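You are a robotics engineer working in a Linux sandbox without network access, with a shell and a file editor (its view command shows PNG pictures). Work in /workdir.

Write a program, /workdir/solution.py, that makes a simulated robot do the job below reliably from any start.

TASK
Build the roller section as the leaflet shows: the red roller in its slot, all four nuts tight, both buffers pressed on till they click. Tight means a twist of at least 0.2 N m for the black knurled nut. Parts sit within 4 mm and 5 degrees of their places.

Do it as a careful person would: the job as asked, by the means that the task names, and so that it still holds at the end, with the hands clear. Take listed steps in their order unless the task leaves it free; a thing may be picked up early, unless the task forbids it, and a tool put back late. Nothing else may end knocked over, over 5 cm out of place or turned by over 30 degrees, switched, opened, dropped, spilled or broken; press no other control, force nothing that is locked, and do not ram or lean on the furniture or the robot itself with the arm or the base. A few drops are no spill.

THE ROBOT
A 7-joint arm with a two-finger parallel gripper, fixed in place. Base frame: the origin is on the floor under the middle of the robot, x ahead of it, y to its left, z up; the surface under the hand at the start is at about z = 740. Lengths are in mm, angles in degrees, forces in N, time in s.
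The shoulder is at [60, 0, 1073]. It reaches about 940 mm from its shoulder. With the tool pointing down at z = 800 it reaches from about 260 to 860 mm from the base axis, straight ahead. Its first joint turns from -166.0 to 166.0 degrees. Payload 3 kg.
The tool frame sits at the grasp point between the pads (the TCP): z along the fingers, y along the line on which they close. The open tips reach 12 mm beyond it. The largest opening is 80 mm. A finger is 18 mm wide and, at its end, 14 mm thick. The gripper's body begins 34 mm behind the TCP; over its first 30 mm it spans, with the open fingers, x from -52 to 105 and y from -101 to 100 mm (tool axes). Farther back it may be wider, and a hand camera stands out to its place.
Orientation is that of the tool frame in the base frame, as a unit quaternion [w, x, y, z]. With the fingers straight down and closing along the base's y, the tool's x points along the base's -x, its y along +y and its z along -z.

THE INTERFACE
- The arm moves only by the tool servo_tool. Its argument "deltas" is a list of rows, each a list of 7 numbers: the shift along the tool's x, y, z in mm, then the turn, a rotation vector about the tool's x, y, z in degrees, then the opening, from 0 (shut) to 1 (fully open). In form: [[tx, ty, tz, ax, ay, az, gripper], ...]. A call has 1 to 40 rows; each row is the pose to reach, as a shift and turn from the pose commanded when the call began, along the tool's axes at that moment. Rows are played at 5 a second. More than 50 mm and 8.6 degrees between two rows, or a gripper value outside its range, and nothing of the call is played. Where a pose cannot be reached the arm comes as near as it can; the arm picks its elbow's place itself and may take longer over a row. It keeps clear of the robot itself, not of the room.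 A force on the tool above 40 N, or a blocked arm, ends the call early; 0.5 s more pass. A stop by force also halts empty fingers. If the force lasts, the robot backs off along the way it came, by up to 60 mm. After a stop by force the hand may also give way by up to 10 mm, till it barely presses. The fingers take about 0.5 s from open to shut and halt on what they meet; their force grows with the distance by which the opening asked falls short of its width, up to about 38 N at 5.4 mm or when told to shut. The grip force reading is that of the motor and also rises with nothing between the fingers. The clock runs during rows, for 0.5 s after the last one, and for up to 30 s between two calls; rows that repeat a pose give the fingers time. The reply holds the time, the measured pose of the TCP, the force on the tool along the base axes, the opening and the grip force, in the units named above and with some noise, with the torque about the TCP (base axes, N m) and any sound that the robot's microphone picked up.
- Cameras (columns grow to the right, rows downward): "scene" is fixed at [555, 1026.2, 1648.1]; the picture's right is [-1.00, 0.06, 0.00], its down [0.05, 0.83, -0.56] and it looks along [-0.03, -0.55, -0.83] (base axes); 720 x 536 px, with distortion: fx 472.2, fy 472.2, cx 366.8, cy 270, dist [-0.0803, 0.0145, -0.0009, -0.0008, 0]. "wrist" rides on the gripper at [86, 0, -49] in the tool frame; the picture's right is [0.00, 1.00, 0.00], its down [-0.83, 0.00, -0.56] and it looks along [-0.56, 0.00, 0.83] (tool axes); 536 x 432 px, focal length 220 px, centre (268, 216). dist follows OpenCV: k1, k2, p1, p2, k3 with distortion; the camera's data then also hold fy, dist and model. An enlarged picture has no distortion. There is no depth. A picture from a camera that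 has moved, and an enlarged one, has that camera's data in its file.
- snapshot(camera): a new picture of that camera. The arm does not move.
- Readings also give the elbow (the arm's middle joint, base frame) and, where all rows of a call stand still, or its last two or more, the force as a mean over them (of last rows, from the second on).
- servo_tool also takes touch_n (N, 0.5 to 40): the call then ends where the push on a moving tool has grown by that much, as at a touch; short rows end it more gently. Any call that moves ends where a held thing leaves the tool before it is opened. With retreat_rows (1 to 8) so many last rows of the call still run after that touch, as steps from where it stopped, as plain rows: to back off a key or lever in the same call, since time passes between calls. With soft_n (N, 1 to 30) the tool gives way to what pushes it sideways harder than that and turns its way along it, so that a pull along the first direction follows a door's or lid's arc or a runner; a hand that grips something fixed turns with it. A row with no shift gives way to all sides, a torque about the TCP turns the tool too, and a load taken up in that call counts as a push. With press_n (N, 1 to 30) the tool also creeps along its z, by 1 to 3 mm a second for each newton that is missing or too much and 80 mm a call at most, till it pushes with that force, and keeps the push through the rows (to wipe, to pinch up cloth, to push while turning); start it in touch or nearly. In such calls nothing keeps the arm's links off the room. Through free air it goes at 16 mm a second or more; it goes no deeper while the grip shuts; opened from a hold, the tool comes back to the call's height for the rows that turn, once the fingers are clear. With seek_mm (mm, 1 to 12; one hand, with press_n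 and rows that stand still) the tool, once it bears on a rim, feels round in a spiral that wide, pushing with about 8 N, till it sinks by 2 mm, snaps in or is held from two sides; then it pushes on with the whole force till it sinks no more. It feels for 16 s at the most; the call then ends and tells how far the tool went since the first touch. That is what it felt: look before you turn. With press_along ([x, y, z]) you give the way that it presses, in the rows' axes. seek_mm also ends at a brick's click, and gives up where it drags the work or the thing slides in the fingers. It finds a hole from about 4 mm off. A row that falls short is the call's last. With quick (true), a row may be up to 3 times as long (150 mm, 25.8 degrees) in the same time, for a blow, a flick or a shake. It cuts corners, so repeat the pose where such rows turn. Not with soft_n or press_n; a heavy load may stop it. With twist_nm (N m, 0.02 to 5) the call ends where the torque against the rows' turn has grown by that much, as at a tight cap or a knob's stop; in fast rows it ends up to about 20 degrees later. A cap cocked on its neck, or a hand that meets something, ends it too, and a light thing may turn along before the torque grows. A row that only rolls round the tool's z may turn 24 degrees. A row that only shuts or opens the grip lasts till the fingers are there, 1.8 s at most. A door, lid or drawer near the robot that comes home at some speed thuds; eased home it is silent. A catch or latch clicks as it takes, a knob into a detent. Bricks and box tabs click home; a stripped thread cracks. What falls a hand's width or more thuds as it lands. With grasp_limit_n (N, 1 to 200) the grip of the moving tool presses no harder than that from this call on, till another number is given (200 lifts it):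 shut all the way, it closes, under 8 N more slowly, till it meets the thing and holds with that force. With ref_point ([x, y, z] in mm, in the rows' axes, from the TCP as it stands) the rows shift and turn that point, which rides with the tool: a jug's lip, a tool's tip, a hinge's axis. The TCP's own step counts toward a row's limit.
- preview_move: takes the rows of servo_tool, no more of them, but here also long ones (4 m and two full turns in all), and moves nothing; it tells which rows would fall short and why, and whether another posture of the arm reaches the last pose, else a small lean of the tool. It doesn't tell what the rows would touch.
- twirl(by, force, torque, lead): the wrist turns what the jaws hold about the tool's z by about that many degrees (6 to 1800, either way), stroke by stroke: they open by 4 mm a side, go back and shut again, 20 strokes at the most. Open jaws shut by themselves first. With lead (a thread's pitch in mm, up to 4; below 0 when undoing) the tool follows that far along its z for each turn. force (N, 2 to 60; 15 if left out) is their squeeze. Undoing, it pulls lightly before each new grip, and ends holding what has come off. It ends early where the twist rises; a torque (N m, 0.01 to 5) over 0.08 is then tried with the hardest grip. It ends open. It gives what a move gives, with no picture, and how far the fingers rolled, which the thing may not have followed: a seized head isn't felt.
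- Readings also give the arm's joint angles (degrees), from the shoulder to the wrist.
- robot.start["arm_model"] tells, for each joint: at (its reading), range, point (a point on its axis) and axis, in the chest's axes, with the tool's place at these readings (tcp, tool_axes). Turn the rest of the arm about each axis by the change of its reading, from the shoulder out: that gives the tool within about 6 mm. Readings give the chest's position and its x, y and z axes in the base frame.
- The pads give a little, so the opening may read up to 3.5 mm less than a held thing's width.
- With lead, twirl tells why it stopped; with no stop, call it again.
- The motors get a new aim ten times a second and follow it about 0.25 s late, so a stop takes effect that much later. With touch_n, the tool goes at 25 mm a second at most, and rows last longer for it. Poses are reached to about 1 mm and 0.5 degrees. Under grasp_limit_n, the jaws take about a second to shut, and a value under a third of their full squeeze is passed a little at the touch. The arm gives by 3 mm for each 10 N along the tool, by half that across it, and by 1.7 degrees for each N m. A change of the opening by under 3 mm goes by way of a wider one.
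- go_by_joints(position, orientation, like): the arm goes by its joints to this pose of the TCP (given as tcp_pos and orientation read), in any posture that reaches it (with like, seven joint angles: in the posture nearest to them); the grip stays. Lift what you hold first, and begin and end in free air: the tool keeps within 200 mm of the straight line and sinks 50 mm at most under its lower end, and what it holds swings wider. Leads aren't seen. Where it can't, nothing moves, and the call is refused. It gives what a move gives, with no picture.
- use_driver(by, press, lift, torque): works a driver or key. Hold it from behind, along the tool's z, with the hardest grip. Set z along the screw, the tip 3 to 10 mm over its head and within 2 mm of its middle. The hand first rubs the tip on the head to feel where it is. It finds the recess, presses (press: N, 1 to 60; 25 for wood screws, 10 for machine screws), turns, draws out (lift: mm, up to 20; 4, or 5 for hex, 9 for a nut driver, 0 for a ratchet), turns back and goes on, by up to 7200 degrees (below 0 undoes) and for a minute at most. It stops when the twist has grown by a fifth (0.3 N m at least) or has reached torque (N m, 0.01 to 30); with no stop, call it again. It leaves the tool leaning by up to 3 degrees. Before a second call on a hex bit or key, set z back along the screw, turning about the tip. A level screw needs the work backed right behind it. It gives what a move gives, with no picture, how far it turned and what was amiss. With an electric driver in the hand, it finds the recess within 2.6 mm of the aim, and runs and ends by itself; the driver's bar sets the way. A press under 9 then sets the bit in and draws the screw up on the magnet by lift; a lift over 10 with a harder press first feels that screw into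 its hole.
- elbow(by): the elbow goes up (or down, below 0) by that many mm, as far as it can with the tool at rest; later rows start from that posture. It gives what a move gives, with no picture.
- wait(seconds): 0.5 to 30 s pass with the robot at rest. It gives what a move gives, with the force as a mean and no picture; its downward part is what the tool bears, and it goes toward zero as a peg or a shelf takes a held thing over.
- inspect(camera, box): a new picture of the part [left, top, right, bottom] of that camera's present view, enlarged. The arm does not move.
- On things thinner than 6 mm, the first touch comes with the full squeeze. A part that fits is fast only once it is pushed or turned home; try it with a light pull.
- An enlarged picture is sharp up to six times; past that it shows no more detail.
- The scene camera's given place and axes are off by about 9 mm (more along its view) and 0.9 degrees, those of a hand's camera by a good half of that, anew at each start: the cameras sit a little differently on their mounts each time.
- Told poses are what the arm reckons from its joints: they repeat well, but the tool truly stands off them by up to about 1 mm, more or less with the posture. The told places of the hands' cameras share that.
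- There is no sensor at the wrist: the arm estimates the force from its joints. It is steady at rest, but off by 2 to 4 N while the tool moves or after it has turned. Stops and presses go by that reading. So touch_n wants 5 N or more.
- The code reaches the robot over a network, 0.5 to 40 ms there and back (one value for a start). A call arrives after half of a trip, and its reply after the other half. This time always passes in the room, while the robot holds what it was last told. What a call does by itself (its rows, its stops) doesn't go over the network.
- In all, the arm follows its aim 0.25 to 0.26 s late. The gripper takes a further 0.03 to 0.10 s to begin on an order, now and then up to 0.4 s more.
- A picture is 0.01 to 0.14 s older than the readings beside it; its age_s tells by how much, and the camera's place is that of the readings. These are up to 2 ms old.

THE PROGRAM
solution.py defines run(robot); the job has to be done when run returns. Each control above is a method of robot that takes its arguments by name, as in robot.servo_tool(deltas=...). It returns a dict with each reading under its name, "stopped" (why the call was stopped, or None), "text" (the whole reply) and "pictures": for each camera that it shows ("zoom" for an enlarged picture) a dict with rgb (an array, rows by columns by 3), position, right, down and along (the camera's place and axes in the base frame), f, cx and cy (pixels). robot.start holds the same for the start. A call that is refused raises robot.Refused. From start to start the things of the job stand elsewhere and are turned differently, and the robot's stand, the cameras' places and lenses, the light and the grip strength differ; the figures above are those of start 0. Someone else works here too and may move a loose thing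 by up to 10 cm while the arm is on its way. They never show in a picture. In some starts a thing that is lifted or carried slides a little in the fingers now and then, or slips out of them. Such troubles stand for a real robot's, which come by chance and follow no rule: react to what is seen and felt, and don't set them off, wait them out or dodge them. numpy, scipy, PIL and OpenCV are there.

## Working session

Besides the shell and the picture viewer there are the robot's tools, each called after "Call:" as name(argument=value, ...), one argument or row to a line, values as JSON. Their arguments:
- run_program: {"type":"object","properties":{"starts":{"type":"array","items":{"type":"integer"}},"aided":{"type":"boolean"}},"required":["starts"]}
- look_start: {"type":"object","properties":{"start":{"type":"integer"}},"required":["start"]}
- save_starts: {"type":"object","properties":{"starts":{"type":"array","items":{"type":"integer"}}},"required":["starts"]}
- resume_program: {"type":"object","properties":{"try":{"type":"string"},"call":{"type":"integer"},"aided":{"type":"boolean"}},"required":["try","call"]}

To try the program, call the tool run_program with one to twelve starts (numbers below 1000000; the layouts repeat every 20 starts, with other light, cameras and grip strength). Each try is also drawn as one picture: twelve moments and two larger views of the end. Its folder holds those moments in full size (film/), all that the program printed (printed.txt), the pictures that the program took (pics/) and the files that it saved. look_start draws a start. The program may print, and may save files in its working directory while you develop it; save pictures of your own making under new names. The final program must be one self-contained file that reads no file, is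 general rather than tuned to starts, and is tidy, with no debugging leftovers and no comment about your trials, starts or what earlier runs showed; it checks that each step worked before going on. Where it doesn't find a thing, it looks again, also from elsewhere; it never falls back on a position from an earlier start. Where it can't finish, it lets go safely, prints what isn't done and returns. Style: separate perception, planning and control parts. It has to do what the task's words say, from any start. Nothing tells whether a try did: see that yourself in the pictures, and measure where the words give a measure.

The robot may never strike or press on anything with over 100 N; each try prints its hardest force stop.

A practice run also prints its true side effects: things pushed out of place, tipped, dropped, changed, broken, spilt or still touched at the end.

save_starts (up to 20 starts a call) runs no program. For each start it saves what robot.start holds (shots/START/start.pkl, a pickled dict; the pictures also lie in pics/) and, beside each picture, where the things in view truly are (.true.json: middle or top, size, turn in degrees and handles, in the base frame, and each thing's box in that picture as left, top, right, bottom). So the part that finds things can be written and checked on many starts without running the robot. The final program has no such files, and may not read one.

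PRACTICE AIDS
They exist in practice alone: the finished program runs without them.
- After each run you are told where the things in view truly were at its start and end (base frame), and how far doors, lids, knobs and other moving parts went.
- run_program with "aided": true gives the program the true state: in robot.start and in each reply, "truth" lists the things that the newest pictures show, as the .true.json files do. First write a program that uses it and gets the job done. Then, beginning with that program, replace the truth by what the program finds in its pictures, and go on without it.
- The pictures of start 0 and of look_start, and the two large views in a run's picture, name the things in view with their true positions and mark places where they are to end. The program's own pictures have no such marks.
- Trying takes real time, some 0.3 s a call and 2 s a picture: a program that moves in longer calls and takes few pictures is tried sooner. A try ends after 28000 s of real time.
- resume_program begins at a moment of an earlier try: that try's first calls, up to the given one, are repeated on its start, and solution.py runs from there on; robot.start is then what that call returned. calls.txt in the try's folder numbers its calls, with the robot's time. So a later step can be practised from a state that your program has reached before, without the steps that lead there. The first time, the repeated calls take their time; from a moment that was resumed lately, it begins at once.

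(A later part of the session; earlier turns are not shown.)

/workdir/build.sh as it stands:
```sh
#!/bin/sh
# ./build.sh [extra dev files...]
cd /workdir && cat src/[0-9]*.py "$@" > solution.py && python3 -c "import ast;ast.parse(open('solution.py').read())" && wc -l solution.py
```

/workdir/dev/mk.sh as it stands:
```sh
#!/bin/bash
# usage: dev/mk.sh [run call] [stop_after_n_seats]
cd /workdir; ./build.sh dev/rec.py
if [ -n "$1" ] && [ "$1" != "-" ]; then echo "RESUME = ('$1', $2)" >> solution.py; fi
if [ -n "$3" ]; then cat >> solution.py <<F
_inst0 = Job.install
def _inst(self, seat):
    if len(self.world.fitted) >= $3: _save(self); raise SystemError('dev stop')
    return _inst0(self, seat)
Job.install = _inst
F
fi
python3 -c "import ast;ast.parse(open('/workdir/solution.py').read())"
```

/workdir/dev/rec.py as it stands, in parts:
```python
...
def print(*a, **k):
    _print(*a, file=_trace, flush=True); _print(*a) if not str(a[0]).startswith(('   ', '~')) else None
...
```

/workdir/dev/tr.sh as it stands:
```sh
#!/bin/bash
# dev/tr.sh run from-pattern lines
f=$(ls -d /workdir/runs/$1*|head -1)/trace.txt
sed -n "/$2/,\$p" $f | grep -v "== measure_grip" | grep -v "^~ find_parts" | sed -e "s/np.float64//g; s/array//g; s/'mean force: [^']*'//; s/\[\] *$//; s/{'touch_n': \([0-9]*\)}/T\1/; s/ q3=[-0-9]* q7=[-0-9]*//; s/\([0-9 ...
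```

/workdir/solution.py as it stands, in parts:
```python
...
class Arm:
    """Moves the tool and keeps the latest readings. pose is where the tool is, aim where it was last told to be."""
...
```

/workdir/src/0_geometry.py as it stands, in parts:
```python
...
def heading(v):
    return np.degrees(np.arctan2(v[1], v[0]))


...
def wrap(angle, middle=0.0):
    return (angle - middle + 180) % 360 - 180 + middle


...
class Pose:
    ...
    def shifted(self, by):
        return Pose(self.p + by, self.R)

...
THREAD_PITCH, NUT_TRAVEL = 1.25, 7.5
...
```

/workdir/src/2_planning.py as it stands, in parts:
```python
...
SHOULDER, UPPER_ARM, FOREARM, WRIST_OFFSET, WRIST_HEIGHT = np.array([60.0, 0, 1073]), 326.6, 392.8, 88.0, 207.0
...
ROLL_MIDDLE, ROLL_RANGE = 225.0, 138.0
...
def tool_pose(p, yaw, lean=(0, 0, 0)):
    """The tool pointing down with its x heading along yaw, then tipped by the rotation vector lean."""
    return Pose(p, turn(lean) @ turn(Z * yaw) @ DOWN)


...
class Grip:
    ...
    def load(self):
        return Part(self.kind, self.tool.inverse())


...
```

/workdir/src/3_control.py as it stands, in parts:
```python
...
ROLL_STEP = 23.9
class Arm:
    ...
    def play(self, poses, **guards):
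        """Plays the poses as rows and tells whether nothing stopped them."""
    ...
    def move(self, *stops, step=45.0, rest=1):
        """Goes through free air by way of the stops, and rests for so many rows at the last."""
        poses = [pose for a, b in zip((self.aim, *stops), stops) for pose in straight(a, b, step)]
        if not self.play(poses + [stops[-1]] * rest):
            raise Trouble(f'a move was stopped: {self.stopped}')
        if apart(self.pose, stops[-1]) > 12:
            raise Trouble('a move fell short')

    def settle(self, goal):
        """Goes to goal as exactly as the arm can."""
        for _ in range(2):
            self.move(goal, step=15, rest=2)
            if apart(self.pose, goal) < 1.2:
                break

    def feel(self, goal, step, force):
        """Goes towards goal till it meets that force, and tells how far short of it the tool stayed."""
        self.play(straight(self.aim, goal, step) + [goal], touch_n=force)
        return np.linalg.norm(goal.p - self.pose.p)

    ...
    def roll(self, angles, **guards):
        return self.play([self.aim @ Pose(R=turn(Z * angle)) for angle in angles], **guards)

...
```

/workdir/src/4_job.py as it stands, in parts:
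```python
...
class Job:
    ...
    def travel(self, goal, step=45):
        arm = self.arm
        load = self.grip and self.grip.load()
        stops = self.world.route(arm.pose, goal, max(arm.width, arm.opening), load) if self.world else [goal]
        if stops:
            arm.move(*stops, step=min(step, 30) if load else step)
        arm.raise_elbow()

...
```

```bash
cd /workdir && dev/tr.sh 020_start32 "== place bar 2" 22 170; echo ......; dev/tr.sh 020_start32 "== place nut 3" 32 190
```

```text
~ == place bar 2 real 335
 #243 servo n=14 p=[504.2, 430.1, 862.2] F=[-1.4, -0.5, -2.0] M=0.01 w=15.3 t=379.2 
 #244 servo n=7 T10 p=[504.1, 430.3, 827.6] F=[-0.4, -1.3, 0.8] M=0.12 w=15.3 t=381.5 
 #245 servo n=3 p=[504.1, 430.3, 827.8] F=[0.4, -2.2, 0.4] M=0.1 w=15.3 t=382.7 
 #246 servo n=3 p=[504.1, 429.4, 827.2] F=[0.6, -0.1, 1.4] M=0.06 w=15.3 t=383.8 
~ measure_grip (([31.85, 0.01, 9.97]), ([-0.1 , 0.01, 0.04]), 'part', ([526.78, 406.74, 817.41]))
 #251 servo n=3 p=[504.1, 429.3, 827.1] F=[0.7, 0.5, 0.0] M=0.01 w=15.3 t=385.3 
 #252 servo n=12 T7 p=[504.0, 429.4, 810.7] F=[-0.2, -1.2, 0.0] M=0.15 w=15.3 t=388.2 
~ measure_grip (([31.83, -0.01, 10.2 ]), ([-0.27, 0.01, 0.05]), 'part', ([526.59, 406.95, 800.85]))
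 #257 servo n=5 T7 p=[504.0, 429.2, 810.0] F=[-0.8, 2.2, -1.4] M=-0.06 w=15.3 t=390.0 
 #258 servo n=9 T7 p=[503.6, 429.3, 805.2] F=[-0.7, -2.2, -0.2] M=0.02 w=15.3 t=392.4 
 #259 servo n=3 p=[503.6, 429.3, 805.2] F=[-0.1, -0.9, 0.6] M=0.01 w=25.3 t=393.7 
 #260 servo n=10 p=[503.4, 429.1, 865.2] F=[-0.1, -0.2, -1.8] M=-0.31 w=25.3 t=396.3 
~ locate keeper bar (([-0.12, 0.25, 0.12]), ([0. , 0.11, 0.13]), (0.98))
~ state 264
~ == fetch nut 1 real 362
~ plan_pick tool [382.85 672.61 767.01] yaw/lean ((255.01), ([-0., -0., 0.])) open 33.0 w 26 (0.1s)
 #265 servo n=10 p=[416.4, 683.1, 869.9] F=[0.3, -1.5, -0.5] M=-0.03 w=79.6 t=399.4 
 #267 servo n=6 p=[375.1, 665.5, 869.9] F=[0.4, -0.7, -0.1] M=-0.03 w=79.6 t=401.2 
~ measure nut [383.48 672.05 755.21] x[-0.71 0.71 -0. ] z[-0. 0. 1.] seen 1.00 (0.0s)
~ plan_pick tool [383.48 672.05 767.71] yaw/lean ((255.01), ([-0., -0., 0.])) open 33.0 w 26 (0.1s)
 #269 servo n=12 p=[383.7, 671.3, 837.3] F=[2.8, -1.8, 0.1] M=0.09 w=79.6 t=404.6 
......
~ == place nut 3 real 648
 #464 servo n=33 p=[658.8, 276.3, 866.2] F=[-1.1, 1.2, -1.4] M=-0.19 w=25.2 t=776.0 
 #465 servo n=7 T10 p=[658.8, 276.1, 831.8] F=[2.1, 0.3, 0.9] M=-0.03 w=25.2 t=778.4 
 #466 servo n=3 p=[658.8, 276.1, 832.0] F=[2.3, 0.8, 2.0] M=-0.01 w=25.2 t=779.5 
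 #467 servo n=3 p=[657.9, 275.1, 832.0] F=[1.4, 0.4, 1.2] M=-0.01 w=25.2 t=780.6 
~ measure_grip (([ 0.13, 0.06, 12.3 ]), ([ 0.03, -1. , 0.06]), 'part', ([657.97, 275.17, 819.91]))
 #469 servo n=3 p=[658.7, 274.8, 832.1] F=[0.2, -0.2, 0.1] M=0.08 w=25.2 t=781.9 
 #470 servo n=11 T6 p=[658.1, 275.2, 820.9] F=[3.0, -1.9, 1.4] M=0.02 w=25.2 t=784.6 
 #471 servo n=3 p=[658.2, 275.2, 819.7] F=[1.8, 0.1, -0.2] M=0.06 w=35.2 t=785.9 
 #472 servo n=10 p=[658.2, 275.5, 879.9] F=[2.9, 0.5, -0.9] M=-0.1 w=35.2 t=788.5 
~ == tighten nut 3 real 663
 #473 servo n=9 p=[657.9, 275.3, 864.3] F=[3.4, 0.3, -0.4] M=-0.2 w=35.2 t=790.9 
~ locate nut (([-0.26, 0.28, 3.09]), ([0.13, 1.57, 0. ]), (1.0))
 #475 servo n=7 p=[657.9, 276.0, 832.6] F=[2.3, 0.7, 0.3] M=0.0 w=32.2 t=792.9 
 #476 servo n=8 T7 p=[658.0, 275.0, 818.4] F=[0.8, 0.1, -0.5] M=0.15 w=32.2 t=795.0 
 #477 servo n=3 p=[658.0, 275.2, 818.5] F=[-0.3, -0.5, 3.2] M=0.13 w=24.9 t=796.2 
 #478 servo n=7 {'twist_nm': 0.28} p=[658.5, 275.1, 818.0] F=[3.0, 3.7, -0.2] M=0.2 w=24.9 t=798.1 
 #479 servo n=9 p=[658.1, 275.2, 817.6] F=[-1.5, -0.5, -2.3] M=-0.17 w=31.9 t=800.6 
 #480 servo n=3 p=[658.3, 274.9, 817.7] F=[0.8, -0.6, -1.2] M=-0.29 w=25.4 t=801.8 
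 #481 servo n=7 {'twist_nm': 0.28} p=[658.3, 274.8, 817.5] F=[0.3, -0.4, 0.1] M=0.28 w=25.4 t=803.3 ['stopped in row 3: the torque grew by the amount asked; the commanded pose is now the mea
 #482 servo n=5 p=[658.4, 274.3, 817.3] F=[-0.5, 1.0, -0.8] M=0.08 w=32.5 t=805.3 
 #483 servo n=3 p=[658.5, 275.2, 817.5] F=[0.9, -1.0, -1.6] M=0.26 w=25.4 t=806.4 
 #484 servo n=12 {'twist_nm': 0.28} p=[658.4, 275.0, 817.3] F=[-2.3, -4.4, 2.4] M=0.03 w=25.4 t=809.8 
 #485 servo n=5 p=[657.7, 276.3, 817.4] F=[-1.6, -0.9, 2.2] M=-0.17 w=32.5 t=811.5 
 #486 servo n=3 p=[657.9, 275.0, 816.9] F=[-0.4, 3.4, 2.9] M=-0.18 w=24.9 t=812.7 
 #487 servo n=7 {'twist_nm': 0.28} p=[658.3, 275.2, 816.5] F=[2.3, 2.6, -0.7] M=0.45 w=24.9 t=815.3 ['stopped in row 7: the torque grew by the amount asked; the commanded pose is now the mea
 #488 servo n=8 p=[658.0, 274.6, 816.0] F=[0.5, -1.0, -2.0] M=0.23 w=31.9 t=817.4 
 #489 servo n=3 p=[658.1, 275.0, 816.7] F=[0.7, -1.1, -1.6] M=0.21 w=25.1 t=818.6 
 #490 servo n=12 {'twist_nm': 0.28} p=[658.2, 275.0, 816.6] F=[-1.2, 1.7, 1.4] M=-0.09 w=25.1 t=821.5 
 #491 servo n=5 p=[658.7, 275.4, 816.8] F=[0.1, 2.4, -0.3] M=-0.09 w=32.1 t=823.2 
 #492 servo n=3 p=[658.5, 275.1, 816.8] F=[-2.8, 0.0, -1.3] M=-0.09 w=25.1 t=824.4 
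 #493 servo n=7 {'twist_nm': 0.28} p=[658.0, 275.0, 816.0] F=[1.7, 2.8, 2.3] M=0.42 w=25.1 t=826.4 ['stopped in row 7: the torque grew by the amount asked; the commanded pose is now the meas
```

```bash
cd /workdir && cat > dev/nuts.py <<'EOF'
import pickle,sys,glob,re,numpy as np
from scipy.spatial.transform import Rotation
for run in sys.argv[1:]:
    log=pickle.load(open(run+'/log.pkl','rb')); print(run)
    out=[];prev=None;last=-9
    for i,(n,kw,r) in enumerate(log):
        if 'twist_nm' in kw:
            if i-last>4: out.append('\n  #%d:'%i)
            last=i
            a,b=[Rotation.from_quat(np.roll(q['orientation'],-1)) for q in (prev,r)]
            ang=np.degrees((a.inv()*b).magnitude())
            out.append(' %d%s(%.2f>%.2f)'%(ang,'*' if r['stopped'] else '',prev['moment'][2],r['moment'][2]) if r['stopped'] or '-v' in sys.argv or ang<100 else ' .')
        if 'tcp_pos' in r: prev=r
    print(''.join(out))
EOF
python3 dev/nuts.py runs/020_start32 runs/020_start47 runs/020_start37 runs/020_start26 runs/020_start21; grep "locate nut" runs/020_start32/trace.txt runs/020_start47/trace.txt runs/020_start26/trace.txt | cut -c1-150
```

```text
runs/020_start32

  #289: 146*(-0.07>0.28) 48(-0.08>0.17) 54*(-0.09>0.19) 47(0.11>-0.03) 151*(0.13>0.24) 47(0.14>-0.04) 74*(-0.26>0.21) 47(0.17>-0.06) . 165*(-0.15>0.19) 47(-0.11>0.01) . 106*(-0.16>0.26) 48(0.17>0.02) 32*(-0.27>0.17) 48(0.14>0.16) . 112*(-0.26>0.27) 48(0.11>0.22) 154*(0.00>0.21) 48(0.06>0.05) . 54*(-0.32>0.17) 17*(0.36>0.00) 31(-0.16>0.16)
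  #389: . 159*(-0.35>0.18) 48(0.36>-0.25) 166*(-0.31>0.41) 48(0.20>-0.22) . . . 162*(-0.10>0.45) 48(0.16>0.04) 167*(-0.04>0.21) 48(0.05>0.04) 121*(-0.21>0.49) 47(0.17>-0.11) . 84*(-0.30>0.11) 48(0.09>0.00) . 19*(-0.05>-0.17) 1*(0.27>0.09) 31(0.12>0.23)
  #478: . 60*(-0.29>0.28) 48(0.26>0.03) 122*(-0.18>0.45) 48(0.21>-0.09) 144*(-0.09>0.42) 23*(-0.17>0.27) 32(0.30>-0.16)
  #527: 166*(-0.09>0.33) 48(-0.09>0.00) . 94*(-0.23>0.31) 48(0.22>0.20) 167*(0.01>0.28) 48(-0.02>0.11) 148*(0.01>0.14) 47(-0.05>-0.04) . . 150*(-0.02>0.26) 48(-0.01>0.08) 167*(0.22>0.23) 12*(-0.31>0.17) 32(0.08>0.17)
runs/020_start47

  #295: . 123*(-0.12>0.32) 47(-0.03>0.10) 117*(0.05>0.25) 48(0.01>0.15) 92*(-0.18>0.15) 48(0.16>0.01) . . 81*(-0.23>0.19) 47(0.04>0.17) 159*(0.15>0.12) 48(0.10>-0.06) 48*(-0.34>0.24) 48(0.25>-0.11) 119*(-0.06>0.39) 17*(-0.04>-0.02) 31(0.18>0.12)
  #374: 134*(0.10>0.20) 17*(-0.21>0.16) 32(0.17>0.16)
  #395: 39*(-0.32>0.31) 44*(0.16>0.20) 32(0.21>-0.41)
  #415: 164*(-0.02>0.29) 16*(-0.24>0.21) 32(-0.05>0.19)
  #457: 112*(0.02>0.43) 47(-0.10>-0.01) 110*(-0.01>0.24) 48(0.18>-0.15) 113*(-0.09>0.20) 47(0.02>0.06) 100*(0.01>0.16) 47(0.03>0.09) 139*(0.06>0.22) 47*(-0.11>0.36) 31(-0.22>0.39)
  #516: . 147*(-0.18>0.18) 48(-0.02>0.02) 123*(0.05>0.28) 47(0.06>0.02) 140*(-0.01>0.24) 47(0.01>0.04) 127*(0.04>0.09) 48(0.00>0.17) 150*(0.00>0.06) 48(-0.08>0.34) . 61*(-0.17>0.28) 48(0.14>-0.01) 121*(-0.05>0.08) 48(0.14>0.05) . 70*(-0.30>0.24) 47(0.26>-0.20) 121*(-0.10>0.02) 48(0.04>0.10) 153*(0.01>0.06) 6*(-0.06>0.06) 31(0.27>0.07)
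runs/020_start37

  #292: 156*(0.05>0.34) 47(-0.18>0.09) 93*(0.04>0.05) 48(0.13>0.01) . . . 146*(-0.13>0.38) 47(0.03>0.26) . . 50*(-0.08>0.10) 48(0.23>0.01) 167*(-0.20>0.27) 47(0.09>0.06) 103*(0.02>0.38) 48(0.12>0.01) . 154*(0.14>0.13) 7*(-0.06>-0.28) 8*(-0.13>-0.10)
  #381: . . 156*(-0.25>0.27) 48(-0.01>0.06) . 80*(-0.06>0.21) 47(-0.07>0.11) 114*(0.16>0.29) 47(0.14>-0.11) . . . . . 149*(-0.08>0.25) 47(0.11>0.02) 126*(0.00>0.16) 12*(0.18>-0.13) 25*(-0.01>-0.21)
  #463: . . . . . 86*(-0.10>0.29) 48(0.14>0.07) . . . . . . . 19*(0.00>0.04) 10*(0.06>-0.20) 31(0.25>0.01)
  #540: . 149*(-0.18>0.12) 48(0.07>-0.10) . . . . . . . . . 160*(-0.22>0.26) 48(0.07>0.01) 84*(0.04>0.19) 20*(0.21>-0.31) 31(-0.02>0.33)
runs/020_start26

  #295: . . . . . . . . . . . . . 24*(0.25>0.10) 0*(0.08>-0.25) 31(0.20>0.24)
  #368: . . . . . . . . . . . . . 2*(0.03>0.06) 4*(-0.04>-0.17) 10*(-0.18>-0.07)
  #443: . . . . . . . . . . . . . 0*(0.03>-0.23) 21*(-0.01>-0.21) 22*(0.11>-0.13)
  #517: . . . . . . . . . . . . 166*(-0.02>-0.26) 11*(0.45>-0.29) 31(-0.28>0.12)
runs/020_start21

  #298: . . . . . . . . . . . . . 3*(-0.01>0.01) 7*(0.04>-0.26) 25*(0.03>-0.16)
  #371: . . . . . . . . . . . . 162*(0.20>-0.37) 8*(0.01>-0.43) 10*(-0.15>-0.18)
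  #442: . . . . . . . . . . . . . 36*(0.08>-0.05) 1*(0.03>-0.32) 7*(-0.11>-0.21)
  #517: . . . . . . . . . . . . 166*(-0.02>-0.46) 16*(-0.08>-0.52) 21*(-0.04>0.09)
runs/020_start32/trace.txt:~ locate nut (array([-0.14,  0.2 ,  3.32]), array([1.35, 1.89, 0.  ]), np.float64(0.97))
runs/020_start32/trace.txt:~ locate nut (array([-0.32, -0.26,  0.2 ]), array([-1.85, -0.67,  0.  ]), np.float64(0.98))
runs/020_start32/trace.txt:~ locate nut (array([0.34, 0.06, 2.62]), array([-0.55, -0.69, -0.  ]), np.float64(0.97))
runs/020_start32/trace.txt:~ locate nut (array([ 0.07, -0.72, -0.07]), array([0.93, 2.77, 0.  ]), np.float64(0.99))
runs/020_start32/trace.txt:~ locate nut (array([-0.26,  0.28,  3.09]), array([0.13, 1.57, 0.  ]), np.float64(1.0))
runs/020_start32/trace.txt:~ locate nut (array([0.94, 0.54, 2.27]), array([ 1.17,  1.1 , -0.  ]), np.float64(1.0))
runs/020_start32/trace.txt:~ locate nut (array([-0.45,  0.15,  3.  ]), array([-1.03,  0.89,  0.  ]), np.float64(1.0))
runs/020_start32/trace.txt:~ locate nut (array([-0.09,  0.04,  0.69]), array([-0.89, -0.27, -0.  ]), np.float64(1.0))
runs/020_start47/trace.txt:~ locate nut (array([ 0.17, -0.19,  2.93]), array([0.48, 0.98, 0.  ]), np.float64(0.99))
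runs/020_start47/trace.txt:~ locate nut (array([ 0.32, -0.17,  0.82]), array([-1.48, -0.74,  0.  ]), np.float64(0.98))
runs/020_start47/trace.txt:~ locate nut (array([ 0.1 , -0.09,  2.64]), array([1.61, 2.86, 0.  ]), np.float64(0.96))
runs/020_start47/trace.txt:~ locate nut (array([1.46, 1.75, 2.72]), array([0.42, 0.02, 0.  ]), np.float64(0.91))
runs/020_start47/trace.txt:~ locate nut (array([ 0.03, -0.08,  1.69]), array([ 0.48,  2.66, -0.  ]), np.float64(0.92))
runs/020_start47/trace.txt:~ locate nut (array([0.98, 1.53, 2.76]), array([ 0.92,  2.41, -0.  ]), np.float64(0.97))
runs/020_start47/trace.txt:~ locate nut (array([ 0.04, -0.09,  1.53]), array([ 0.63,  3.12, -0.  ]), np.float64(0.96))
runs/020_start47/trace.txt:~ locate nut (array([0.87, 1.42, 2.46]), array([0.55, 0.91, 0.  ]), np.float64(0.99))
runs/020_start47/trace.txt:~ locate nut (array([-0.18,  0.26,  2.69]), array([-0.68,  0.63,  0.  ]), np.float64(1.0))
runs/020_start47/trace.txt:~ locate nut (array([0.63, 1.03, 1.83]), array([ 1.71,  1.58, -0.  ]), np.float64(0.95))
runs/020_start47/trace.txt:~ locate nut (array([-0.15,  0.03,  2.6 ]), array([-0.44,  1.48, -0.  ]), np.float64(1.0))
runs/020_start47/trace.txt:~ locate nut (array([-0.14, -0.88, -0.38]), array([-0.85,  0.09,  0.  ]), np.float64(1.0))
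runs/020_start26/trace.txt:~ locate nut (array([-0.14,  0.14,  3.01]), array([ 1.56,  1.42, -0.  ]), np.float64(0.94))
runs/020_start26/trace.txt:~ locate nut (array([-0.5 , -0.4 , -0.07]), array([0.28, 0.27, 0.  ]), np.float64(0.94))
runs/020_start26/trace.txt:~ locate nut (array([ 0.48, -0.1 ,  2.6 ]), array([ 0.12,  1.29, -0.  ]), np.float64(0.98))
runs/020_start26/trace.txt:~ locate nut (array([ 0.48, -0.97, -0.77]), array([-0.04,  0.4 , -0.  ]), np.float64(0.98))
runs/020_start26/trace.txt:~ locate nut (array([-0.12,  0.19,  2.75]), array([0.44, 1.42, 0.  ]), np.float64(1.0))
runs/020_start26/trace.txt:~ locate nut (array([-0.81, -0.13, -0.34]), array([-1.03, -0.61,  0.  ]), np.float64(0.99))
runs/020_start26/trace.txt:~ locate nut (array([-0.01, -0.  ,  2.76]), array([-0.84, -0.64, -0.  ]), np.float64(1.0))
runs/020_start26/trace.txt:~ locate nut (array([-0.06, -0.64, -0.12]), array([-0.43,  0.55, -0.  ]), np.float64(0.99))
```

```bash
cd /workdir && python3 - <<'EOF'
import pickle,glob,numpy as np
np.set_printoptions(precision=2,suppress=True,linewidth=200)
log=pickle.load(open('runs/020_start32/log.pkl','rb'))
print(log[477][2]['text']); print(list(log[477][2].keys())); print(list(log[474][2].keys()))
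for run in sorted(glob.glob('runs/019*')+glob.glob('runs/020*')):
    try: log=pickle.load(open(run+'/log.pkl','rb'))
    except: continue
    if len(log)<300: continue
    M=np.array([r['moment'] for n,k,r in log if n=='servo_tool' and r['tcp_pos'][2]>850])
    free=[r['moment'][2] for n,k,r in log if k.get('twist_nm') and len(k['deltas'])==7 and not r['stopped']]
    back=[log[i+1][2]['moment'][2] for i,(n,k,r) in enumerate(log) if k.get('twist_nm') and len(k['deltas'])==7]
    grip=[log[i-1][2]['moment'][2] for i,(n,k,r) in enumerate(log) if k.get('twist_nm') and len(k['deltas'])==7]
    gf=max(r['gripper_force'] for n,k,r in log if 'gripper_force' in r)
    st=sum(1 for n,k,r in log if k.get('twist_nm') and len(k['deltas'])==7 and r['stopped'])
    print(run[5:],'grip',gf,'air Mz %.2f+-%.2f'%(M[:,2].mean(),M[:,2].std()),'end of stroke %.2f+-%.2f'%(np.mean(free),np.std(free)),'back %.2f+-%.2f'%(np.mean(back),np.std(back)),'gripped %.2f+-%.2f'%(np.mean(grip),np.std(grip)),'stops',st,'crack' if any('crack' in r.get('text','') for n,k,r in log) else '')
EOF
```

```text
clock: 796.2
tcp_pos: [658.0, 275.2, 818.5]
orientation: [-0.002, 0.999, -0.044, 0.002]
force: [-0.3, -0.5, 3.2]
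mean force: [-0.48, -0.6, 2.54]
moment: [0.14, 0.02, 0.13]
gripper_width: 24.9
gripper_force: 34.9
joint angles: [18.5, 38.8, 6.7, 101.9, -6.6, 39.4, -146.1]
elbow: [304.9, 92.0, 1268.2]
joints allow a turn about the tool's z of: [300.0, -90.0]
chest position: [-0.1, -0.0, 1073.1]
chest axes: [[1.0, 0.0, 0.0001], [0.0, 1.0, 0.0], [-0.0001, 0.0, 1.0]]
['stopped', 'text', 'clock', 'tcp_pos', 'orientation', 'force', 'mean force', 'moment', 'gripper_width', 'gripper_force', 'joint angles', 'elbow', "joints allow a turn about the tool's z of", 'chest position', 'chest axes', 'pictures']
['stopped', 'text', '5.25 times; it has an f, cx and cy of its own', 'pictures']
019_start23 grip 26.7 air Mz -0.02+-0.09 end of stroke 0.06+-0.10 back -0.01+-0.10 gripped -0.00+-0.09 stops 7 
019_start25 grip 37.8 air Mz -0.05+-0.09 end of stroke 0.14+-0.07 back -0.01+-0.08 gripped -0.00+-0.09 stops 13 
019_start36 grip 23.8 air Mz -0.02+-0.09 end of stroke -0.00+-0.08 back -0.02+-0.07 gripped 0.01+-0.06 stops 4 
019_start38 grip 25.0 air Mz -0.10+-0.15 end of stroke -0.09+-0.11 back -0.01+-0.09 gripped 0.00+-0.09 stops 6 
020_start21 grip 44.1 air Mz -0.05+-0.15 end of stroke -0.08+-0.12 back -0.01+-0.11 gripped 0.01+-0.12 stops 4 
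020_start26 grip 37.9 air Mz -0.04+-0.17 end of stroke -0.25+-0.16 back -0.02+-0.11 gripped -0.00+-0.11 stops 4 
020_start28 grip 40.8 air Mz -0.04+-0.19 end of stroke -0.18+-0.12 back -0.01+-0.07 gripped 0.00+-0.10 stops 4 
020_start30 grip 36.7 air Mz -0.05+-0.18 end of stroke -0.17+-0.15 back -0.01+-0.14 gripped -0.01+-0.14 stops 6 
020_start31 grip 26.8 air Mz -0.01+-0.19 end of stroke -0.35+-0.14 back -0.01+-0.13 gripped 0.00+-0.12 stops 5 
020_start32 grip 35.8 air Mz -0.12+-0.17 end of stroke 0.07+-0.08 back -0.02+-0.15 gripped -0.05+-0.17 stops 26 
020_start34 grip 41.9 air Mz 0.03+-0.21 end of stroke -0.64+-0.13 back -0.01+-0.10 gripped 0.00+-0.10 stops 5 
020_start37 grip 41.8 air Mz -0.09+-0.16 end of stroke 0.06+-0.09 back -0.01+-0.12 gripped -0.00+-0.11 stops 17 
020_start42 grip 29.7 air Mz 0.02+-0.16 end of stroke -0.21+-0.13 back -0.01+-0.12 gripped 0.01+-0.11 stops 5 
020_start47 grip 21.8 air Mz -0.05+-0.23 end of stroke 0.11+-0.09 back -0.02+-0.16 gripped -0.02+-0.15 stops 25 
```

```bash
cd /workdir && cat > dev/x_nut.py <<'EOF'

def _exp(self, seat):
    arm, opening = self.arm, 32
    top = tool_pose(seat.pose.p + Z * 11, heading(seat.pose.p - SHOULDER) + ROLL_MIDDLE + 105)
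    self.travel(top.shifted(Z * 45))
    arm.opening = opening
    arm.settle(top.shifted(Z * 14)); arm.feel(top, 3, 7)
    R = REC._r; sunk = 0
    def probe():
        out = []
        for _ in range(5):
            r = R.servo_tool(deltas=[[0, 0, 0, 0, 0, 0, 0]]); out.append((r['moment'][2], r['joint angles'][6]))
        w = [R.wait(seconds=2) for _ in range(3)]
        return out, [(r['moment'][2], r['joint angles'][6]) for r in w], w[-1]['text']
    for k in range(19):
        start = top.shifted(-Z * min(sunk + 0.3, NUT_TRAVEL))
        arm.opening = 0; arm.play([start] * 3)
        if k in (3, 16, 18): free = arm.roll(np.arange(3, 31, 3))
        elif k in (4, 17): free = arm.roll(np.arange(3, 31, 3), twist_nm=1.0)
        else: free = arm.roll(np.arange(ROLL_STEP, 7 * ROLL_STEP + 1, ROLL_STEP), twist_nm=0.8)
        turned = wrap(heading(start.x) - heading(arm.aim.x), 80)
        m0 = REC.log[-1][2]['moment'][2], REC.log[-1][2]['joint angles'][6]
        lag = wrap(heading(arm.pose.x) - heading(arm.aim.x))
        if k in (1, 2, 3, 4) or k > 12:
            a, b, t = probe(); print('P', k, round(turned), free, 'lag %.2f' % lag, m0, a, b)
            if k == 1: print(t)
        arm.opening = opening
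        arm.roll([0, *np.linspace(0, -turned, int(abs(turned) / ROLL_STEP) + 2)])
        sunk += THREAD_PITCH * turned / 360
    arm.move(arm.aim.shifted(Z * 60), step=15)
    raise SystemError('dev stop')
Job.tighten = _exp
EOF
ls runs/020_start47/state*; grep -n "state\|== fetch nut 1" runs/020_start47/trace.txt | sed -n 8,10p
```

```text
runs/020_start47/state_115.pkl
runs/020_start47/state_152.pkl
runs/020_start47/state_209.pkl
runs/020_start47/state_233.pkl
runs/020_start47/state_269.pkl
runs/020_start47/state_30.pkl
runs/020_start47/state_349.pkl
runs/020_start47/state_424.pkl
runs/020_start47/state_490.pkl
runs/020_start47/state_51.pkl
runs/020_start47/state_588.pkl
runs/020_start47/state_609.pkl
runs/020_start47/state_72.pkl
runs/020_start47/state_94.pkl
283:~ state 233
312:~ state 269
313:~ == fetch nut 1 real 368
```

```bash
cd /workdir && grep -n "force\b.*40\|above 40\|stopped in row [0-9]*: [^t]" runs/020_start37/trace.txt | cut -c1-330 | head; grep -n "stopped" runs/020_start37/trace.txt | grep -v "torque grew" | cut -c1-300; echo; dev/tr.sh 020_start42 "== fetch roller 4" 75 150 | grep -v "^ #.*w=\(79\|80\)" | grep -v "^~  *\(nut\|buffer\|keeper\)"
```

```text
704:   #629 servo n=3  p=[394.0, 574.7, 826.2] F=[0.9, 0.3, -1.9] M=0.0 w=30.4 q3=0 q7=-29 t=1058.1 ['mean force: [-1.03, -1.52, 0.27]', 'stops so far: 1, the hardest at 40 N', 'stopped in row 1: the force on the tool passed its limit at 40 N (the readings are from after the stop); the commanded pose is now the measured one']
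513:   #455 servo n=11 {'touch_n': 6} p=[659.1, 273.8, 820.8] F=[-0.3, -0.5, 0.3] M=0.25 w=24.8 q3=5 q7=-109 t=742.4 ["stopped in row 11: the force on the tool changed by as much as was asked; the commanded pose now lies on the row's line, as far along as the tool got"]
678:   #608 servo n=22 {'touch_n': 9} p=[423.4, 600.0, 825.6] F=[-1.5, 0.8, -1.2] M=-0.03 w=23.0 q3=13 q7=-80 t=1024.5 ['heard: snap', "stopped in row 20: the force on the tool changed by as much as was asked; the commanded pose now lies on the row's line, as far along as the tool got"]
704:   #629 servo n=3  p=[394.0, 574.7, 826.2] F=[0.9, 0.3, -1.9] M=0.0 w=30.4 q3=0 q7=-29 t=1058.1 ['mean force: [-1.03, -1.52, 0.27]', 'stops so far: 1, the hardest at 40 N', 'stopped in row 1: the force on the tool passed its limit at 40 N (the readings are from after the stop); the commanded pos

~ == fetch roller 4 real 141
~ plan_pick tool [646.72 137.26 788.78] yaw/lean ((314.76), ([ 0., 0., -0.])) open 80.0 w 74 (0.1s)
~ measure red roller [646.63 137.61 770.69] x[-0.71 0.71 -0. ] z[-0. -0. 1.] seen 0.96 (0.0s)
~ plan_pick tool [646.63 137.61 789.19] yaw/lean ((315.00), ([ 0., -0., 0.])) open 80.0 w 74 (0.0s)
~ last look [ 0. 0.02 -0.05]
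 #101 servo n=3 p=[646.4, 137.5, 788.9] F=[0.1, -0.6, -0.4] M=0.03 w=73.1 t=159.2 
 #102 servo n=6 p=[646.4, 137.7, 813.5] F=[0.4, -0.6, -1.2] M=-0.05 w=0.0 t=161.4 ['stopped in row 6: the held thing left the tool; the commanded pose
roller 4: a move was stopped: stopped in row 6: the held thing left the tool; the commanded pose is now the measured one
~ == recover real 150
 #103 servo n=3 p=[646.4, 137.6, 813.5] F=[0.6, -0.7, -1.4] M=-0.08 w=0.0 t=162.5 
 #104 servo n=9 T25 p=[646.5, 137.4, 870.1] F=[-0.4, 0.0, 0.2] M=0.12 w=0.0 t=165.7 
~ state 104
~ == fetch roller 4 real 153
~ == survey real 153
 #105 servo n=19 p=[565.8, 445.2, 1080.2] F=[-0.7, -0.4, 0.7] M=-0.13 w=0.0 t=170.1 
 #107 servo n=10 p=[764.9, 274.3, 1079.2] F=[-0.8, 0.3, -0.4] M=-0.01 w=0.0 t=172.6 
 #109 servo n=17 p=[315.6, 609.9, 1080.2] F=[-0.3, 1.1, 1.2] M=0.16 w=0.0 t=176.6 
~ find_leaflet (([402.21, 284.43, 741.85]), (133.43)) (1.6s)
~ grey roller [598.75 185.67 770.43] x[-0.71 0.71 0. ] z[0.01 0.01 1. ] seen 0.78 (1.2s)
~ red roller [646.32 137.15 769.88] x[-0.71 0.71 0. ] z[0. 0. 1.] seen 0.93 (1.0s)
~ plan_pick tool [646.32 137.15 788.38] yaw/lean ((315.03), ([-0., 0., 0.])) open 80.0 w 74 (0.1s)
~ measure red roller [646.36 137.51 770.05] x[-0.71 0.71 -0. ] z[-0. -0. 1.] seen 0.96 (0.1s)
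~ plan_pick tool [646.36 137.51 788.55] yaw/lean ((315.07), ([ 0., -0., 0.])) open 80.0 w 74 (0.0s)
~ last look [-0.02 0. 0.08]
 #120 servo n=3 p=[646.5, 137.2, 788.7] F=[-0.5, -0.1, -0.3] M=-0.04 w=73.1 t=200.9 
 #121 servo n=6 p=[646.3, 137.7, 813.2] F=[-0.3, -1.6, -2.4] M=-0.03 w=73.1 t=202.6 
 #122 servo n=6 p=[646.1, 138.1, 873.4] F=[-0.6, -1.5, -1.1] M=0.1 w=0.0 t=204.9 ['stopped in row 6: the held thing left the tool; the commanded pose 
roller 4: a move was stopped: stopped in row 6: the held thing left the tool; the commanded pose is now the measured one
~ == recover real 186
 #123 servo n=3 p=[646.1, 138.0, 873.3] F=[-1.0, -1.2, -1.4] M=0.11 w=0.0 t=206.0 
~ state 123
~ == fetch roller 4 real 186
~ == survey real 186
 #124 servo n=25 p=[632.5, 237.7, 1079.8] F=[-3.0, 3.8, 0.9] M=-0.3 w=0.0 t=211.6 
 #126 servo n=15 p=[263.1, 550.9, 1080.7] F=[-1.7, 0.3, 0.7] M=-0.16 w=0.0 t=215.1 
 #128 servo n=10 p=[417.6, 367.5, 1080.1] F=[-2.0, 2.0, 0.6] M=-0.26 w=0.0 t=217.7 
~ find_leaflet (([403.61, 285.89, 740.94]), (133.51)) (1.7s)
~ grey roller [598.61 185.81 769.94] x[-0.7 0.71 0. ] z[0.01 0.01 1. ] seen 0.81 (1.2s)
~ red roller [645.16 135.84 769.98] x[-0.71 0.71 0. ] z[0.01 0.01 1. ] seen 0.94 (1.1s)
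~ plan_pick tool [645.16 135.84 788.48] yaw/lean ((314.95), ([-0., 0., 0.])) open 80.0 w 74 (0.1s)
~ measure red roller [644.87 136.21 770.09] x[-0.71 0.71 0. ] z[-0. -0. 1.] seen 0.96 (0.0s)
~ plan_pick tool [644.87 136.21 788.59] yaw/lean ((314.89), ([ 0., -0., 0.])) open 80.0 w 74 (0.0s)
~ last look [-0.01 -0.02 0.07]
 #139 servo n=3 p=[645.0, 136.4, 789.3] F=[-1.2, -0.2, 0.6] M=-0.06 w=73.1 t=240.7 
```

```bash
cd /workdir && sed -n 696,708p runs/020_start37/trace.txt | cut -c1-260; for r in 020_start26 020_start28 020_start30 020_start31 020_start34 020_start21; do echo $r; grep -A4 "touch_n': 9" runs/$r/trace.txt | grep "#" | sed -e "s/q3=[-0-9]* q7=[-0-9]*//; s/M=.*w=/w=/" | grep -v "n=10 " | cut -c1-200; done
```

```text
~ == place buffer 2 real 850
   #623 servo n=11  p=[394.4, 574.5, 885.8] F=[0.8, -0.4, -1.0] M=-0.21 w=22.7 q3=0 q7=-31 t=1047.2 
   #624 servo n=7 {'touch_n': 10} p=[394.3, 574.5, 851.5] F=[-0.4, 0.1, 2.6] M=0.27 w=22.7 q3=0 q7=-30 t=1049.5 
   #625 servo n=3  p=[394.3, 574.6, 851.7] F=[-0.3, 0.2, 2.3] M=0.27 w=22.7 q3=0 q7=-30 t=1050.6 ['mean force: [-0.31, 0.23, 2.31]']
~ == measure_grip  real 855
~ measure_grip (array([-0.64,  0.11, 16.07]), array([-0.14,  1.7 , -0.05]), 'part', array([394.27, 575.19, 835.47]))
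   #627 servo n=3  p=[394.5, 574.9, 851.9] F=[-0.5, 0.4, 1.3] M=0.09 w=22.7 q3=-0 q7=-29 t=1051.8 ['mean force: [-0.41, 0.22, 1.28]']
   #628 servo n=23 {'touch_n': 9} p=[394.5, 575.0, 826.1] F=[-2.2, -3.4, 4.4] M=0.14 w=22.7 q3=-0 q7=-29 t=1056.9 ['heard: snap']
   #629 servo n=3  p=[394.0, 574.7, 826.2] F=[0.9, 0.3, -1.9] M=0.0 w=30.4 q3=0 q7=-29 t=1058.1 ['mean force: [-1.03, -1.52, 0.27]', 'stops so far: 1, the hardest at 40 N', 'stopped in row 1: the force on the tool passed its limit at 40 N (the readings are fro
   #630 servo n=10  p=[394.2, 574.5, 886.3] F=[0.8, -0.8, -2.4] M=-0.19 w=32.6 q3=1 q7=-29 t=1060.6 ['stops so far: 1, the hardest at 40 N']
~ locate buffer (array([ 0.07, -0.11, -0.64]), array([-1.08, -1.07,  0.  ]), np.float64(1.0))
The roller section is built.
   #632 servo n=24  p=[566.9, 444.8, 1080.2] F=[-0.4, 0.1, -0.1] M=0.09 w=32.6 q3=9 q7=-158 t=1066.0 ['stops so far: 1, the hardest at 40 N']
020_start26
   #580 servo n=22 {'touch_n': 9} p=[422.3, 601.6, 826.4] F=[-0.8, 0.1, 2.5] w=22.8  t=963.1 ['heard: snap', "stopped in row 20: the force on the tool changed by as much as was asked; the commanded po
   #581 servo n=3  p=[422.0, 602.1, 826.4] F=[0.9, -0.3, 1.2] w=32.8  t=964.4 ['mean force: [0.56, -0.07, 1.42]', 'heard: pop']
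   #600 servo n=23 {'touch_n': 9} p=[394.7, 575.6, 825.1] F=[0.0, 0.6, 3.2] w=23.0  t=994.8 ['heard: snap']
   #601 servo n=3  p=[394.7, 575.6, 825.0] F=[-0.8, -0.2, -0.7] w=33.0  t=996.6 ['mean force: [-0.85, -1.06, -0.68]']
020_start28
   #573 servo n=23 {'touch_n': 9} p=[422.0, 602.2, 826.8] F=[-2.0, -1.9, 6.4] w=22.7  t=976.3 ['heard: snap']
   #574 servo n=3  p=[422.1, 602.1, 826.8] F=[-0.3, 1.4, -1.5] w=32.6  t=978.1 ['mean force: [-0.29, 1.31, -1.26]']
   #594 servo n=22 {'touch_n': 9} p=[395.6, 575.6, 827.1] F=[1.2, -0.6, 1.6] w=22.7  t=1010.1 ['heard: snap', "stopped in row 22: the force on the tool changed by as much as was asked; the commanded p
   #595 servo n=3  p=[395.6, 575.6, 827.1] F=[0.1, -1.1, -0.1] w=32.6  t=1011.4 ['mean force: [0.32, -1.04, 0.2]']
020_start30
   #584 servo n=22 {'touch_n': 9} p=[421.2, 603.1, 826.3] F=[-3.4, 0.8, 6.5] w=22.9  t=979.1 ['heard: snap']
   #585 servo n=3  p=[421.2, 603.1, 826.4] F=[-1.3, 0.2, 1.0] w=32.8  t=980.8 ['mean force: [-1.34, 0.16, 1.34]']
   #604 servo n=22 {'touch_n': 9} p=[394.7, 576.1, 826.2] F=[1.5, -0.6, 0.7] w=22.7  t=1011.0 ['heard: snap', "stopped in row 21: the force on the tool changed by as much as was asked; the commanded p
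   #605 servo n=3  p=[394.7, 576.1, 826.2] F=[1.8, -0.5, -0.2] w=32.8  t=1012.4 ['mean force: [1.92, -0.61, -0.14]']
020_start31
   #599 servo n=23 {'touch_n': 9} p=[421.7, 601.4, 825.5] F=[-1.1, -3.0, 6.0] w=22.9  t=996.8 ['heard: snap']
   #600 servo n=3  p=[421.8, 601.3, 825.5] F=[-0.4, -0.5, -0.2] w=32.9  t=998.6 ['mean force: [0.02, -0.86, -0.06]']
   #619 servo n=22 {'touch_n': 9} p=[394.4, 575.0, 824.9] F=[-0.6, 1.4, 6.4] w=22.9  t=1029.4 ['heard: snap']
   #620 servo n=3  p=[394.5, 575.0, 824.9] F=[0.2, 0.2, 0.8] w=32.9  t=1031.1 ['mean force: [-0.39, 0.43, 0.74]']
020_start34
   #597 servo n=22 {'touch_n': 9} p=[723.8, 128.5, 824.6] F=[-1.3, -1.0, 5.1] w=22.9  t=990.9 ['heard: snap']
   #598 servo n=3  p=[723.7, 128.5, 824.7] F=[1.6, -0.6, -0.1] w=33.0  t=992.6 ['mean force: [1.48, -0.54, 0.16]']
   #617 servo n=23 {'touch_n': 9} p=[685.5, 128.1, 824.8] F=[-1.0, -1.1, -1.0] w=22.7  t=1022.7 ['heard: snap', "stopped in row 23: the force on the tool changed by as much as was asked; the commanded
   #618 servo n=3  p=[686.0, 128.0, 825.3] F=[0.5, -1.1, 0.5] w=32.8  t=1024.0 ['mean force: [0.32, -1.23, 0.26]']
020_start21
   #579 servo n=22 {'touch_n': 9} p=[724.0, 127.7, 824.7] F=[-2.9, 0.8, 5.6] w=23.0  t=956.1 ['heard: snap']
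   #580 servo n=3  p=[724.0, 127.7, 824.7] F=[0.7, 0.4, -0.1] w=33.0  t=957.8 ['mean force: [0.35, 0.28, -0.21]']
   #619 servo n=22 {'touch_n': 9} p=[685.7, 128.2, 823.5] F=[-3.3, -1.4, 5.7] w=23.0  t=1021.4 ['heard: snap']
   #620 servo n=3  p=[685.7, 128.1, 823.5] F=[0.7, -0.7, 0.0] w=33.0  t=1023.1 ['mean force: [0.36, -0.69, 0.16]']
```

```bash
cd /workdir && dev/mk.sh 020_start47 269 && cat dev/x_nut.py >> solution.py
```

```text
1698 solution.py
```

Call:
resume_program(
  try="020_start47",
  call=269,
)

```text
start 47: the program ran to its end; ended at 676 s after 163 calls; force stops 0; side effects: none; picture: runs/021_start47/film.png
truly, at the start (base frame, mm): grey drum roller middle [555.0, -428.0, 770.0], turned 90.0 degrees; grey drum roller middle [555.0, -292.0, 770.0], turned 90.0 degrees; grey drum roller middle [705.0, -464.0, 770.0], turned 90.0 degrees; red brake roller middle [555.0, -360.0, 770.0], turned 90.0 degrees; grey drum roller middle [705.0, -396.0, 770.0], turned 90.0 degrees; blue keeper bar middle [589.0, -9.0, 758.0], turned 90.0 degrees; blue keeper bar middle [513.0, 21.0, 744.0], turned 91.0 degrees; black knurled nut middle [728.0, 214.0, 753.0], turned 95.0 degrees; black knurled nut middle [745.0, 260.0, 753.0], turned 90.0 degrees; yellow end buffer middle [759.0, 325.0, 768.0], turned 90.0 degrees; black knurled nut middle [685.0, 204.0, 753.0], turned 90.0 degrees; black knurled nut middle [685.0, 260.0, 753.0], turned 90.0 degrees; yellow end buffer middle [698.0, 306.0, 768.0], turned 112.0 degrees; leaflet middle [388.0, -67.0, 873.0], turned 90.0 degrees
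truly, at the end (base frame, mm): grey drum roller middle [706.0, 43.0, 782.0], turned 90.0 degrees; grey drum roller middle [706.0, -85.0, 782.0], turned 90.0 degrees; grey drum roller middle [706.0, -149.0, 782.0], turned 90.0 degrees; red brake roller middle [706.0, -21.0, 782.0], turned 90.0 degrees; grey drum roller middle [706.0, -213.0, 782.0], turned 90.0 degrees; blue keeper bar middle [751.0, -84.0, 790.0], turned 90.0 degrees; blue keeper bar middle [660.0, -84.0, 791.0], turned 90.0 degrees; black knurled nut middle [728.0, 214.0, 753.0], turned 95.0 degrees; black knurled nut middle [750.0, -271.0, 800.0], turned 81.0 degrees; yellow end buffer middle [759.0, 325.0, 768.0], turned 90.0 degrees; black knurled nut middle [685.0, 204.0, 753.0], turned 90.0 degrees; black knurled nut middle [685.0, 260.0, 753.0], turned 90.0 degrees; yellow end buffer middle [698.0, 306.0, 768.0], turned 112.0 degrees; leaflet middle [388.0, -67.0, 873.0], turned 90.0 degrees
P 1 167 True lag -0.14 (0.54, 3.9) [(0.48, 3.9), (0.48, 3.9), (0.48, 3.9), (0.48, 3.9), (0.47, 3.9)] [(0.46, 3.9), (0.47, 3.9), (0.46, 3.9)]
clock: 464.3
tcp_pos: [749.6, -271.6, 818.0]
orientation: [-0.001, 0.333, 0.943, 0.001]
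force: [-1.3, 2.0, 4.7]
mean force: [-1.24, 2.02, 4.84]
moment: [-0.1, -0.32, 0.46]
gripper_width: 24.8
gripper_force: 21.2
joint angles: [-2.0, 56.8, -27.6, 74.7, 28.2, 55.3, 3.9]
elbow: [362.9, -49.1, 1185.0]
chest position: [-0.2, -0.1, 1073.1]
chest axes: [[1.0, 0.0, 0.0], [0.0, 1.0, 0.0], [0.0, 0.0, 1.0]]
P 2 167 True lag -0.15 (0.3, 4.0) [(0.32, 3.7), (0.32, 3.7), (0.31, 3.7), (0.31, 3.7), (0.32, 3.7)] [(0.31, 3.7), (0.33, 3.7), (0.33, 3.7)]
P 3 30 True lag -0.04 (-0.07, -122.1) [(-0.06, -122.1), (-0.04, -122.1), (-0.02, -122.1), (0.01, -122.1), (0.02, -122.1)] [(0.04, -122.1), (-0.02, -122.1), (-0.01, -122.1)]
P 4 30 True lag 0.01 (0.25, -122.4) [(0.24, -122.5), (0.26, -122.5), (0.25, -122.5), (0.24, -122.5), (0.23, -122.5)] [(0.22, -122.5), (0.27, -122.5), (0.26, -122.5)]
P 13 167 True lag -0.37 (0.51, 4.5) [(0.52, 4.4), (0.5, 4.5), (0.5, 4.5), (0.5, 4.5), (0.51, 4.5)] [(0.5, 4.5), (0.48, 4.5), (0.45, 4.5)]
P 14 167 True lag 0.01 (0.74, 4.5) [(0.75, 4.6), (0.77, 4.6), (0.74, 4.6), (0.68, 4.7), (0.66, 4.7)] [(0.54, 4.7), (0.44, 4.7), (0.5, 4.7)]
P 15 167 True lag -0.05 (0.53, 4.1) [(0.48, 4.1), (0.31, 4.2), (0.37, 4.1), (0.34, 4.2), (0.24, 4.1)] [(0.27, 4.1), (0.29, 4.1), (0.36, 4.1)]
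P 16 30 True lag 0.07 (-0.1, -121.1) [(-0.09, -121.1), (-0.14, -121.1), (-0.16, -121.0), (-0.12, -121.0), (-0.18, -121.0)] [(-0.13, -121.0), (-0.17, -121.0), (0.04, -121.0)]
P 17 30 True lag -0.07 (0.11, -121.6) [(-0.02, -121.5), (-0.02, -121.5), (-0.13, -121.5), (-0.17, -121.4), (-0.18, -121.5)] [(-0.27, -121.4), (-0.19, -121.5), (-0.28, -121.5)]
P 18 30 True lag -0.12 (0.07, -121.1) [(0.0, -121.0), (0.0, -121.0), (-0.04, -121.0), (-0.03, -121.0), (0.06, -121.0)] [(-0.17, -121.0), (-0.13, -121.0), (-0.18, -121.0)]
Traceback (most recent call last):
  File "solution.py", line 1627, in run
    try: _run(REC)
         ~~~~^^^^^
  File "solution.py", line 1593, in run
    job.build()
    ~~~~~~~~~^^
  File "solution.py", line 1568, in build
    self.install(seat)
    ~~~~~~~~~~~~^^^^^^
  File "solution.py", line 1545, in install
    self.tighten(seat)
    ~~~~~~~~~~~~^^^^^^
  File "solution.py", line 1730, in _exp
    raise SystemError('dev stop')
SystemError: dev stop

real time 189.66950488090515
```

```bash
cd /workdir && tail -3 runs/021_start47/calls.txt | cut -c1-200; tail -22 runs/021_start47/trace.txt | grep "#" | cut -c1-140; ./build.sh; cat >> solution.py <<'EOF'

def run(robot):
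    arm = Arm(robot); last = {}
    note0 = arm.note
    def note(r): last.update(r); note0(r)
    arm.note = note
    def series(name, steps, opening):
        arm.opening = opening; arm.play([arm.aim] * 3)
        out = ['%.2f |' % last['moment'][2]]; q0 = last['joint angles'][6]
        for s in steps:
            robot_r = robot.servo_tool(deltas=[[0, 0, 0, 0, 0, s, opening / 80]]); note(robot_r)
            out.append('%.2f(%.1f)' % (last['moment'][2], last['joint angles'][6] - q0))
        print(name, ' '.join(out))
    print(arm.pose.p, arm.width)
    for op in (32, 0):
        series('%d +0.5' % op, [0.5] * 10, op)
        series('%d +1' % op, [1] * 10, op)
        if op: series('%d -1' % op, [-1] * 10, op)
        arm.opening = 32; arm.play([arm.aim] * 3)
        series('%d +2' % op, [2] * 8, op)
        arm.opening = 32; arm.play([arm.aim] * 3)
        series('%d +4' % op, [4] * 6, op)
        arm.opening = 32; arm.play([arm.aim] * 3)
        series('back', [-20, -20], 32)
    arm.opening = 0; arm.play([arm.aim] * 3); out = []
    for k in range(14):
        note(robot.servo_tool(deltas=[[0, 0, -1.0, 0, 0, 0, 0]])); out.append('%.1f(%.1f)' % (last['force'][2], last['tcp_pos'][2]))
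    print('pull', last['gripper_force'], ' '.join(out))
EOF
```

```text
430 670.7 s servo_tool
431 672.7 s servo_tool
432 676.3 s servo_tool
   #81 servo n=4  p=[749.6, -271.7, 810.9] F=[0.7, 0.7, 0.3] M=-0.24 w=32.2 q3=4 q7=-148 t=670.7 
   #82 servo n=7  p=[749.7, -271.5, 871.4] F=[0.4, 0.1, -0.1] M=-0.11 w=32.2 q3=2 q7=-149 t=672.7 
   #83 servo n=15  p=[715.4, -87.0, 1080.3] F=[1.0, -0.7, -0.6] M=0.12 w=32.2 q3=12 q7=-157 t=676.3 
1598 solution.py
```

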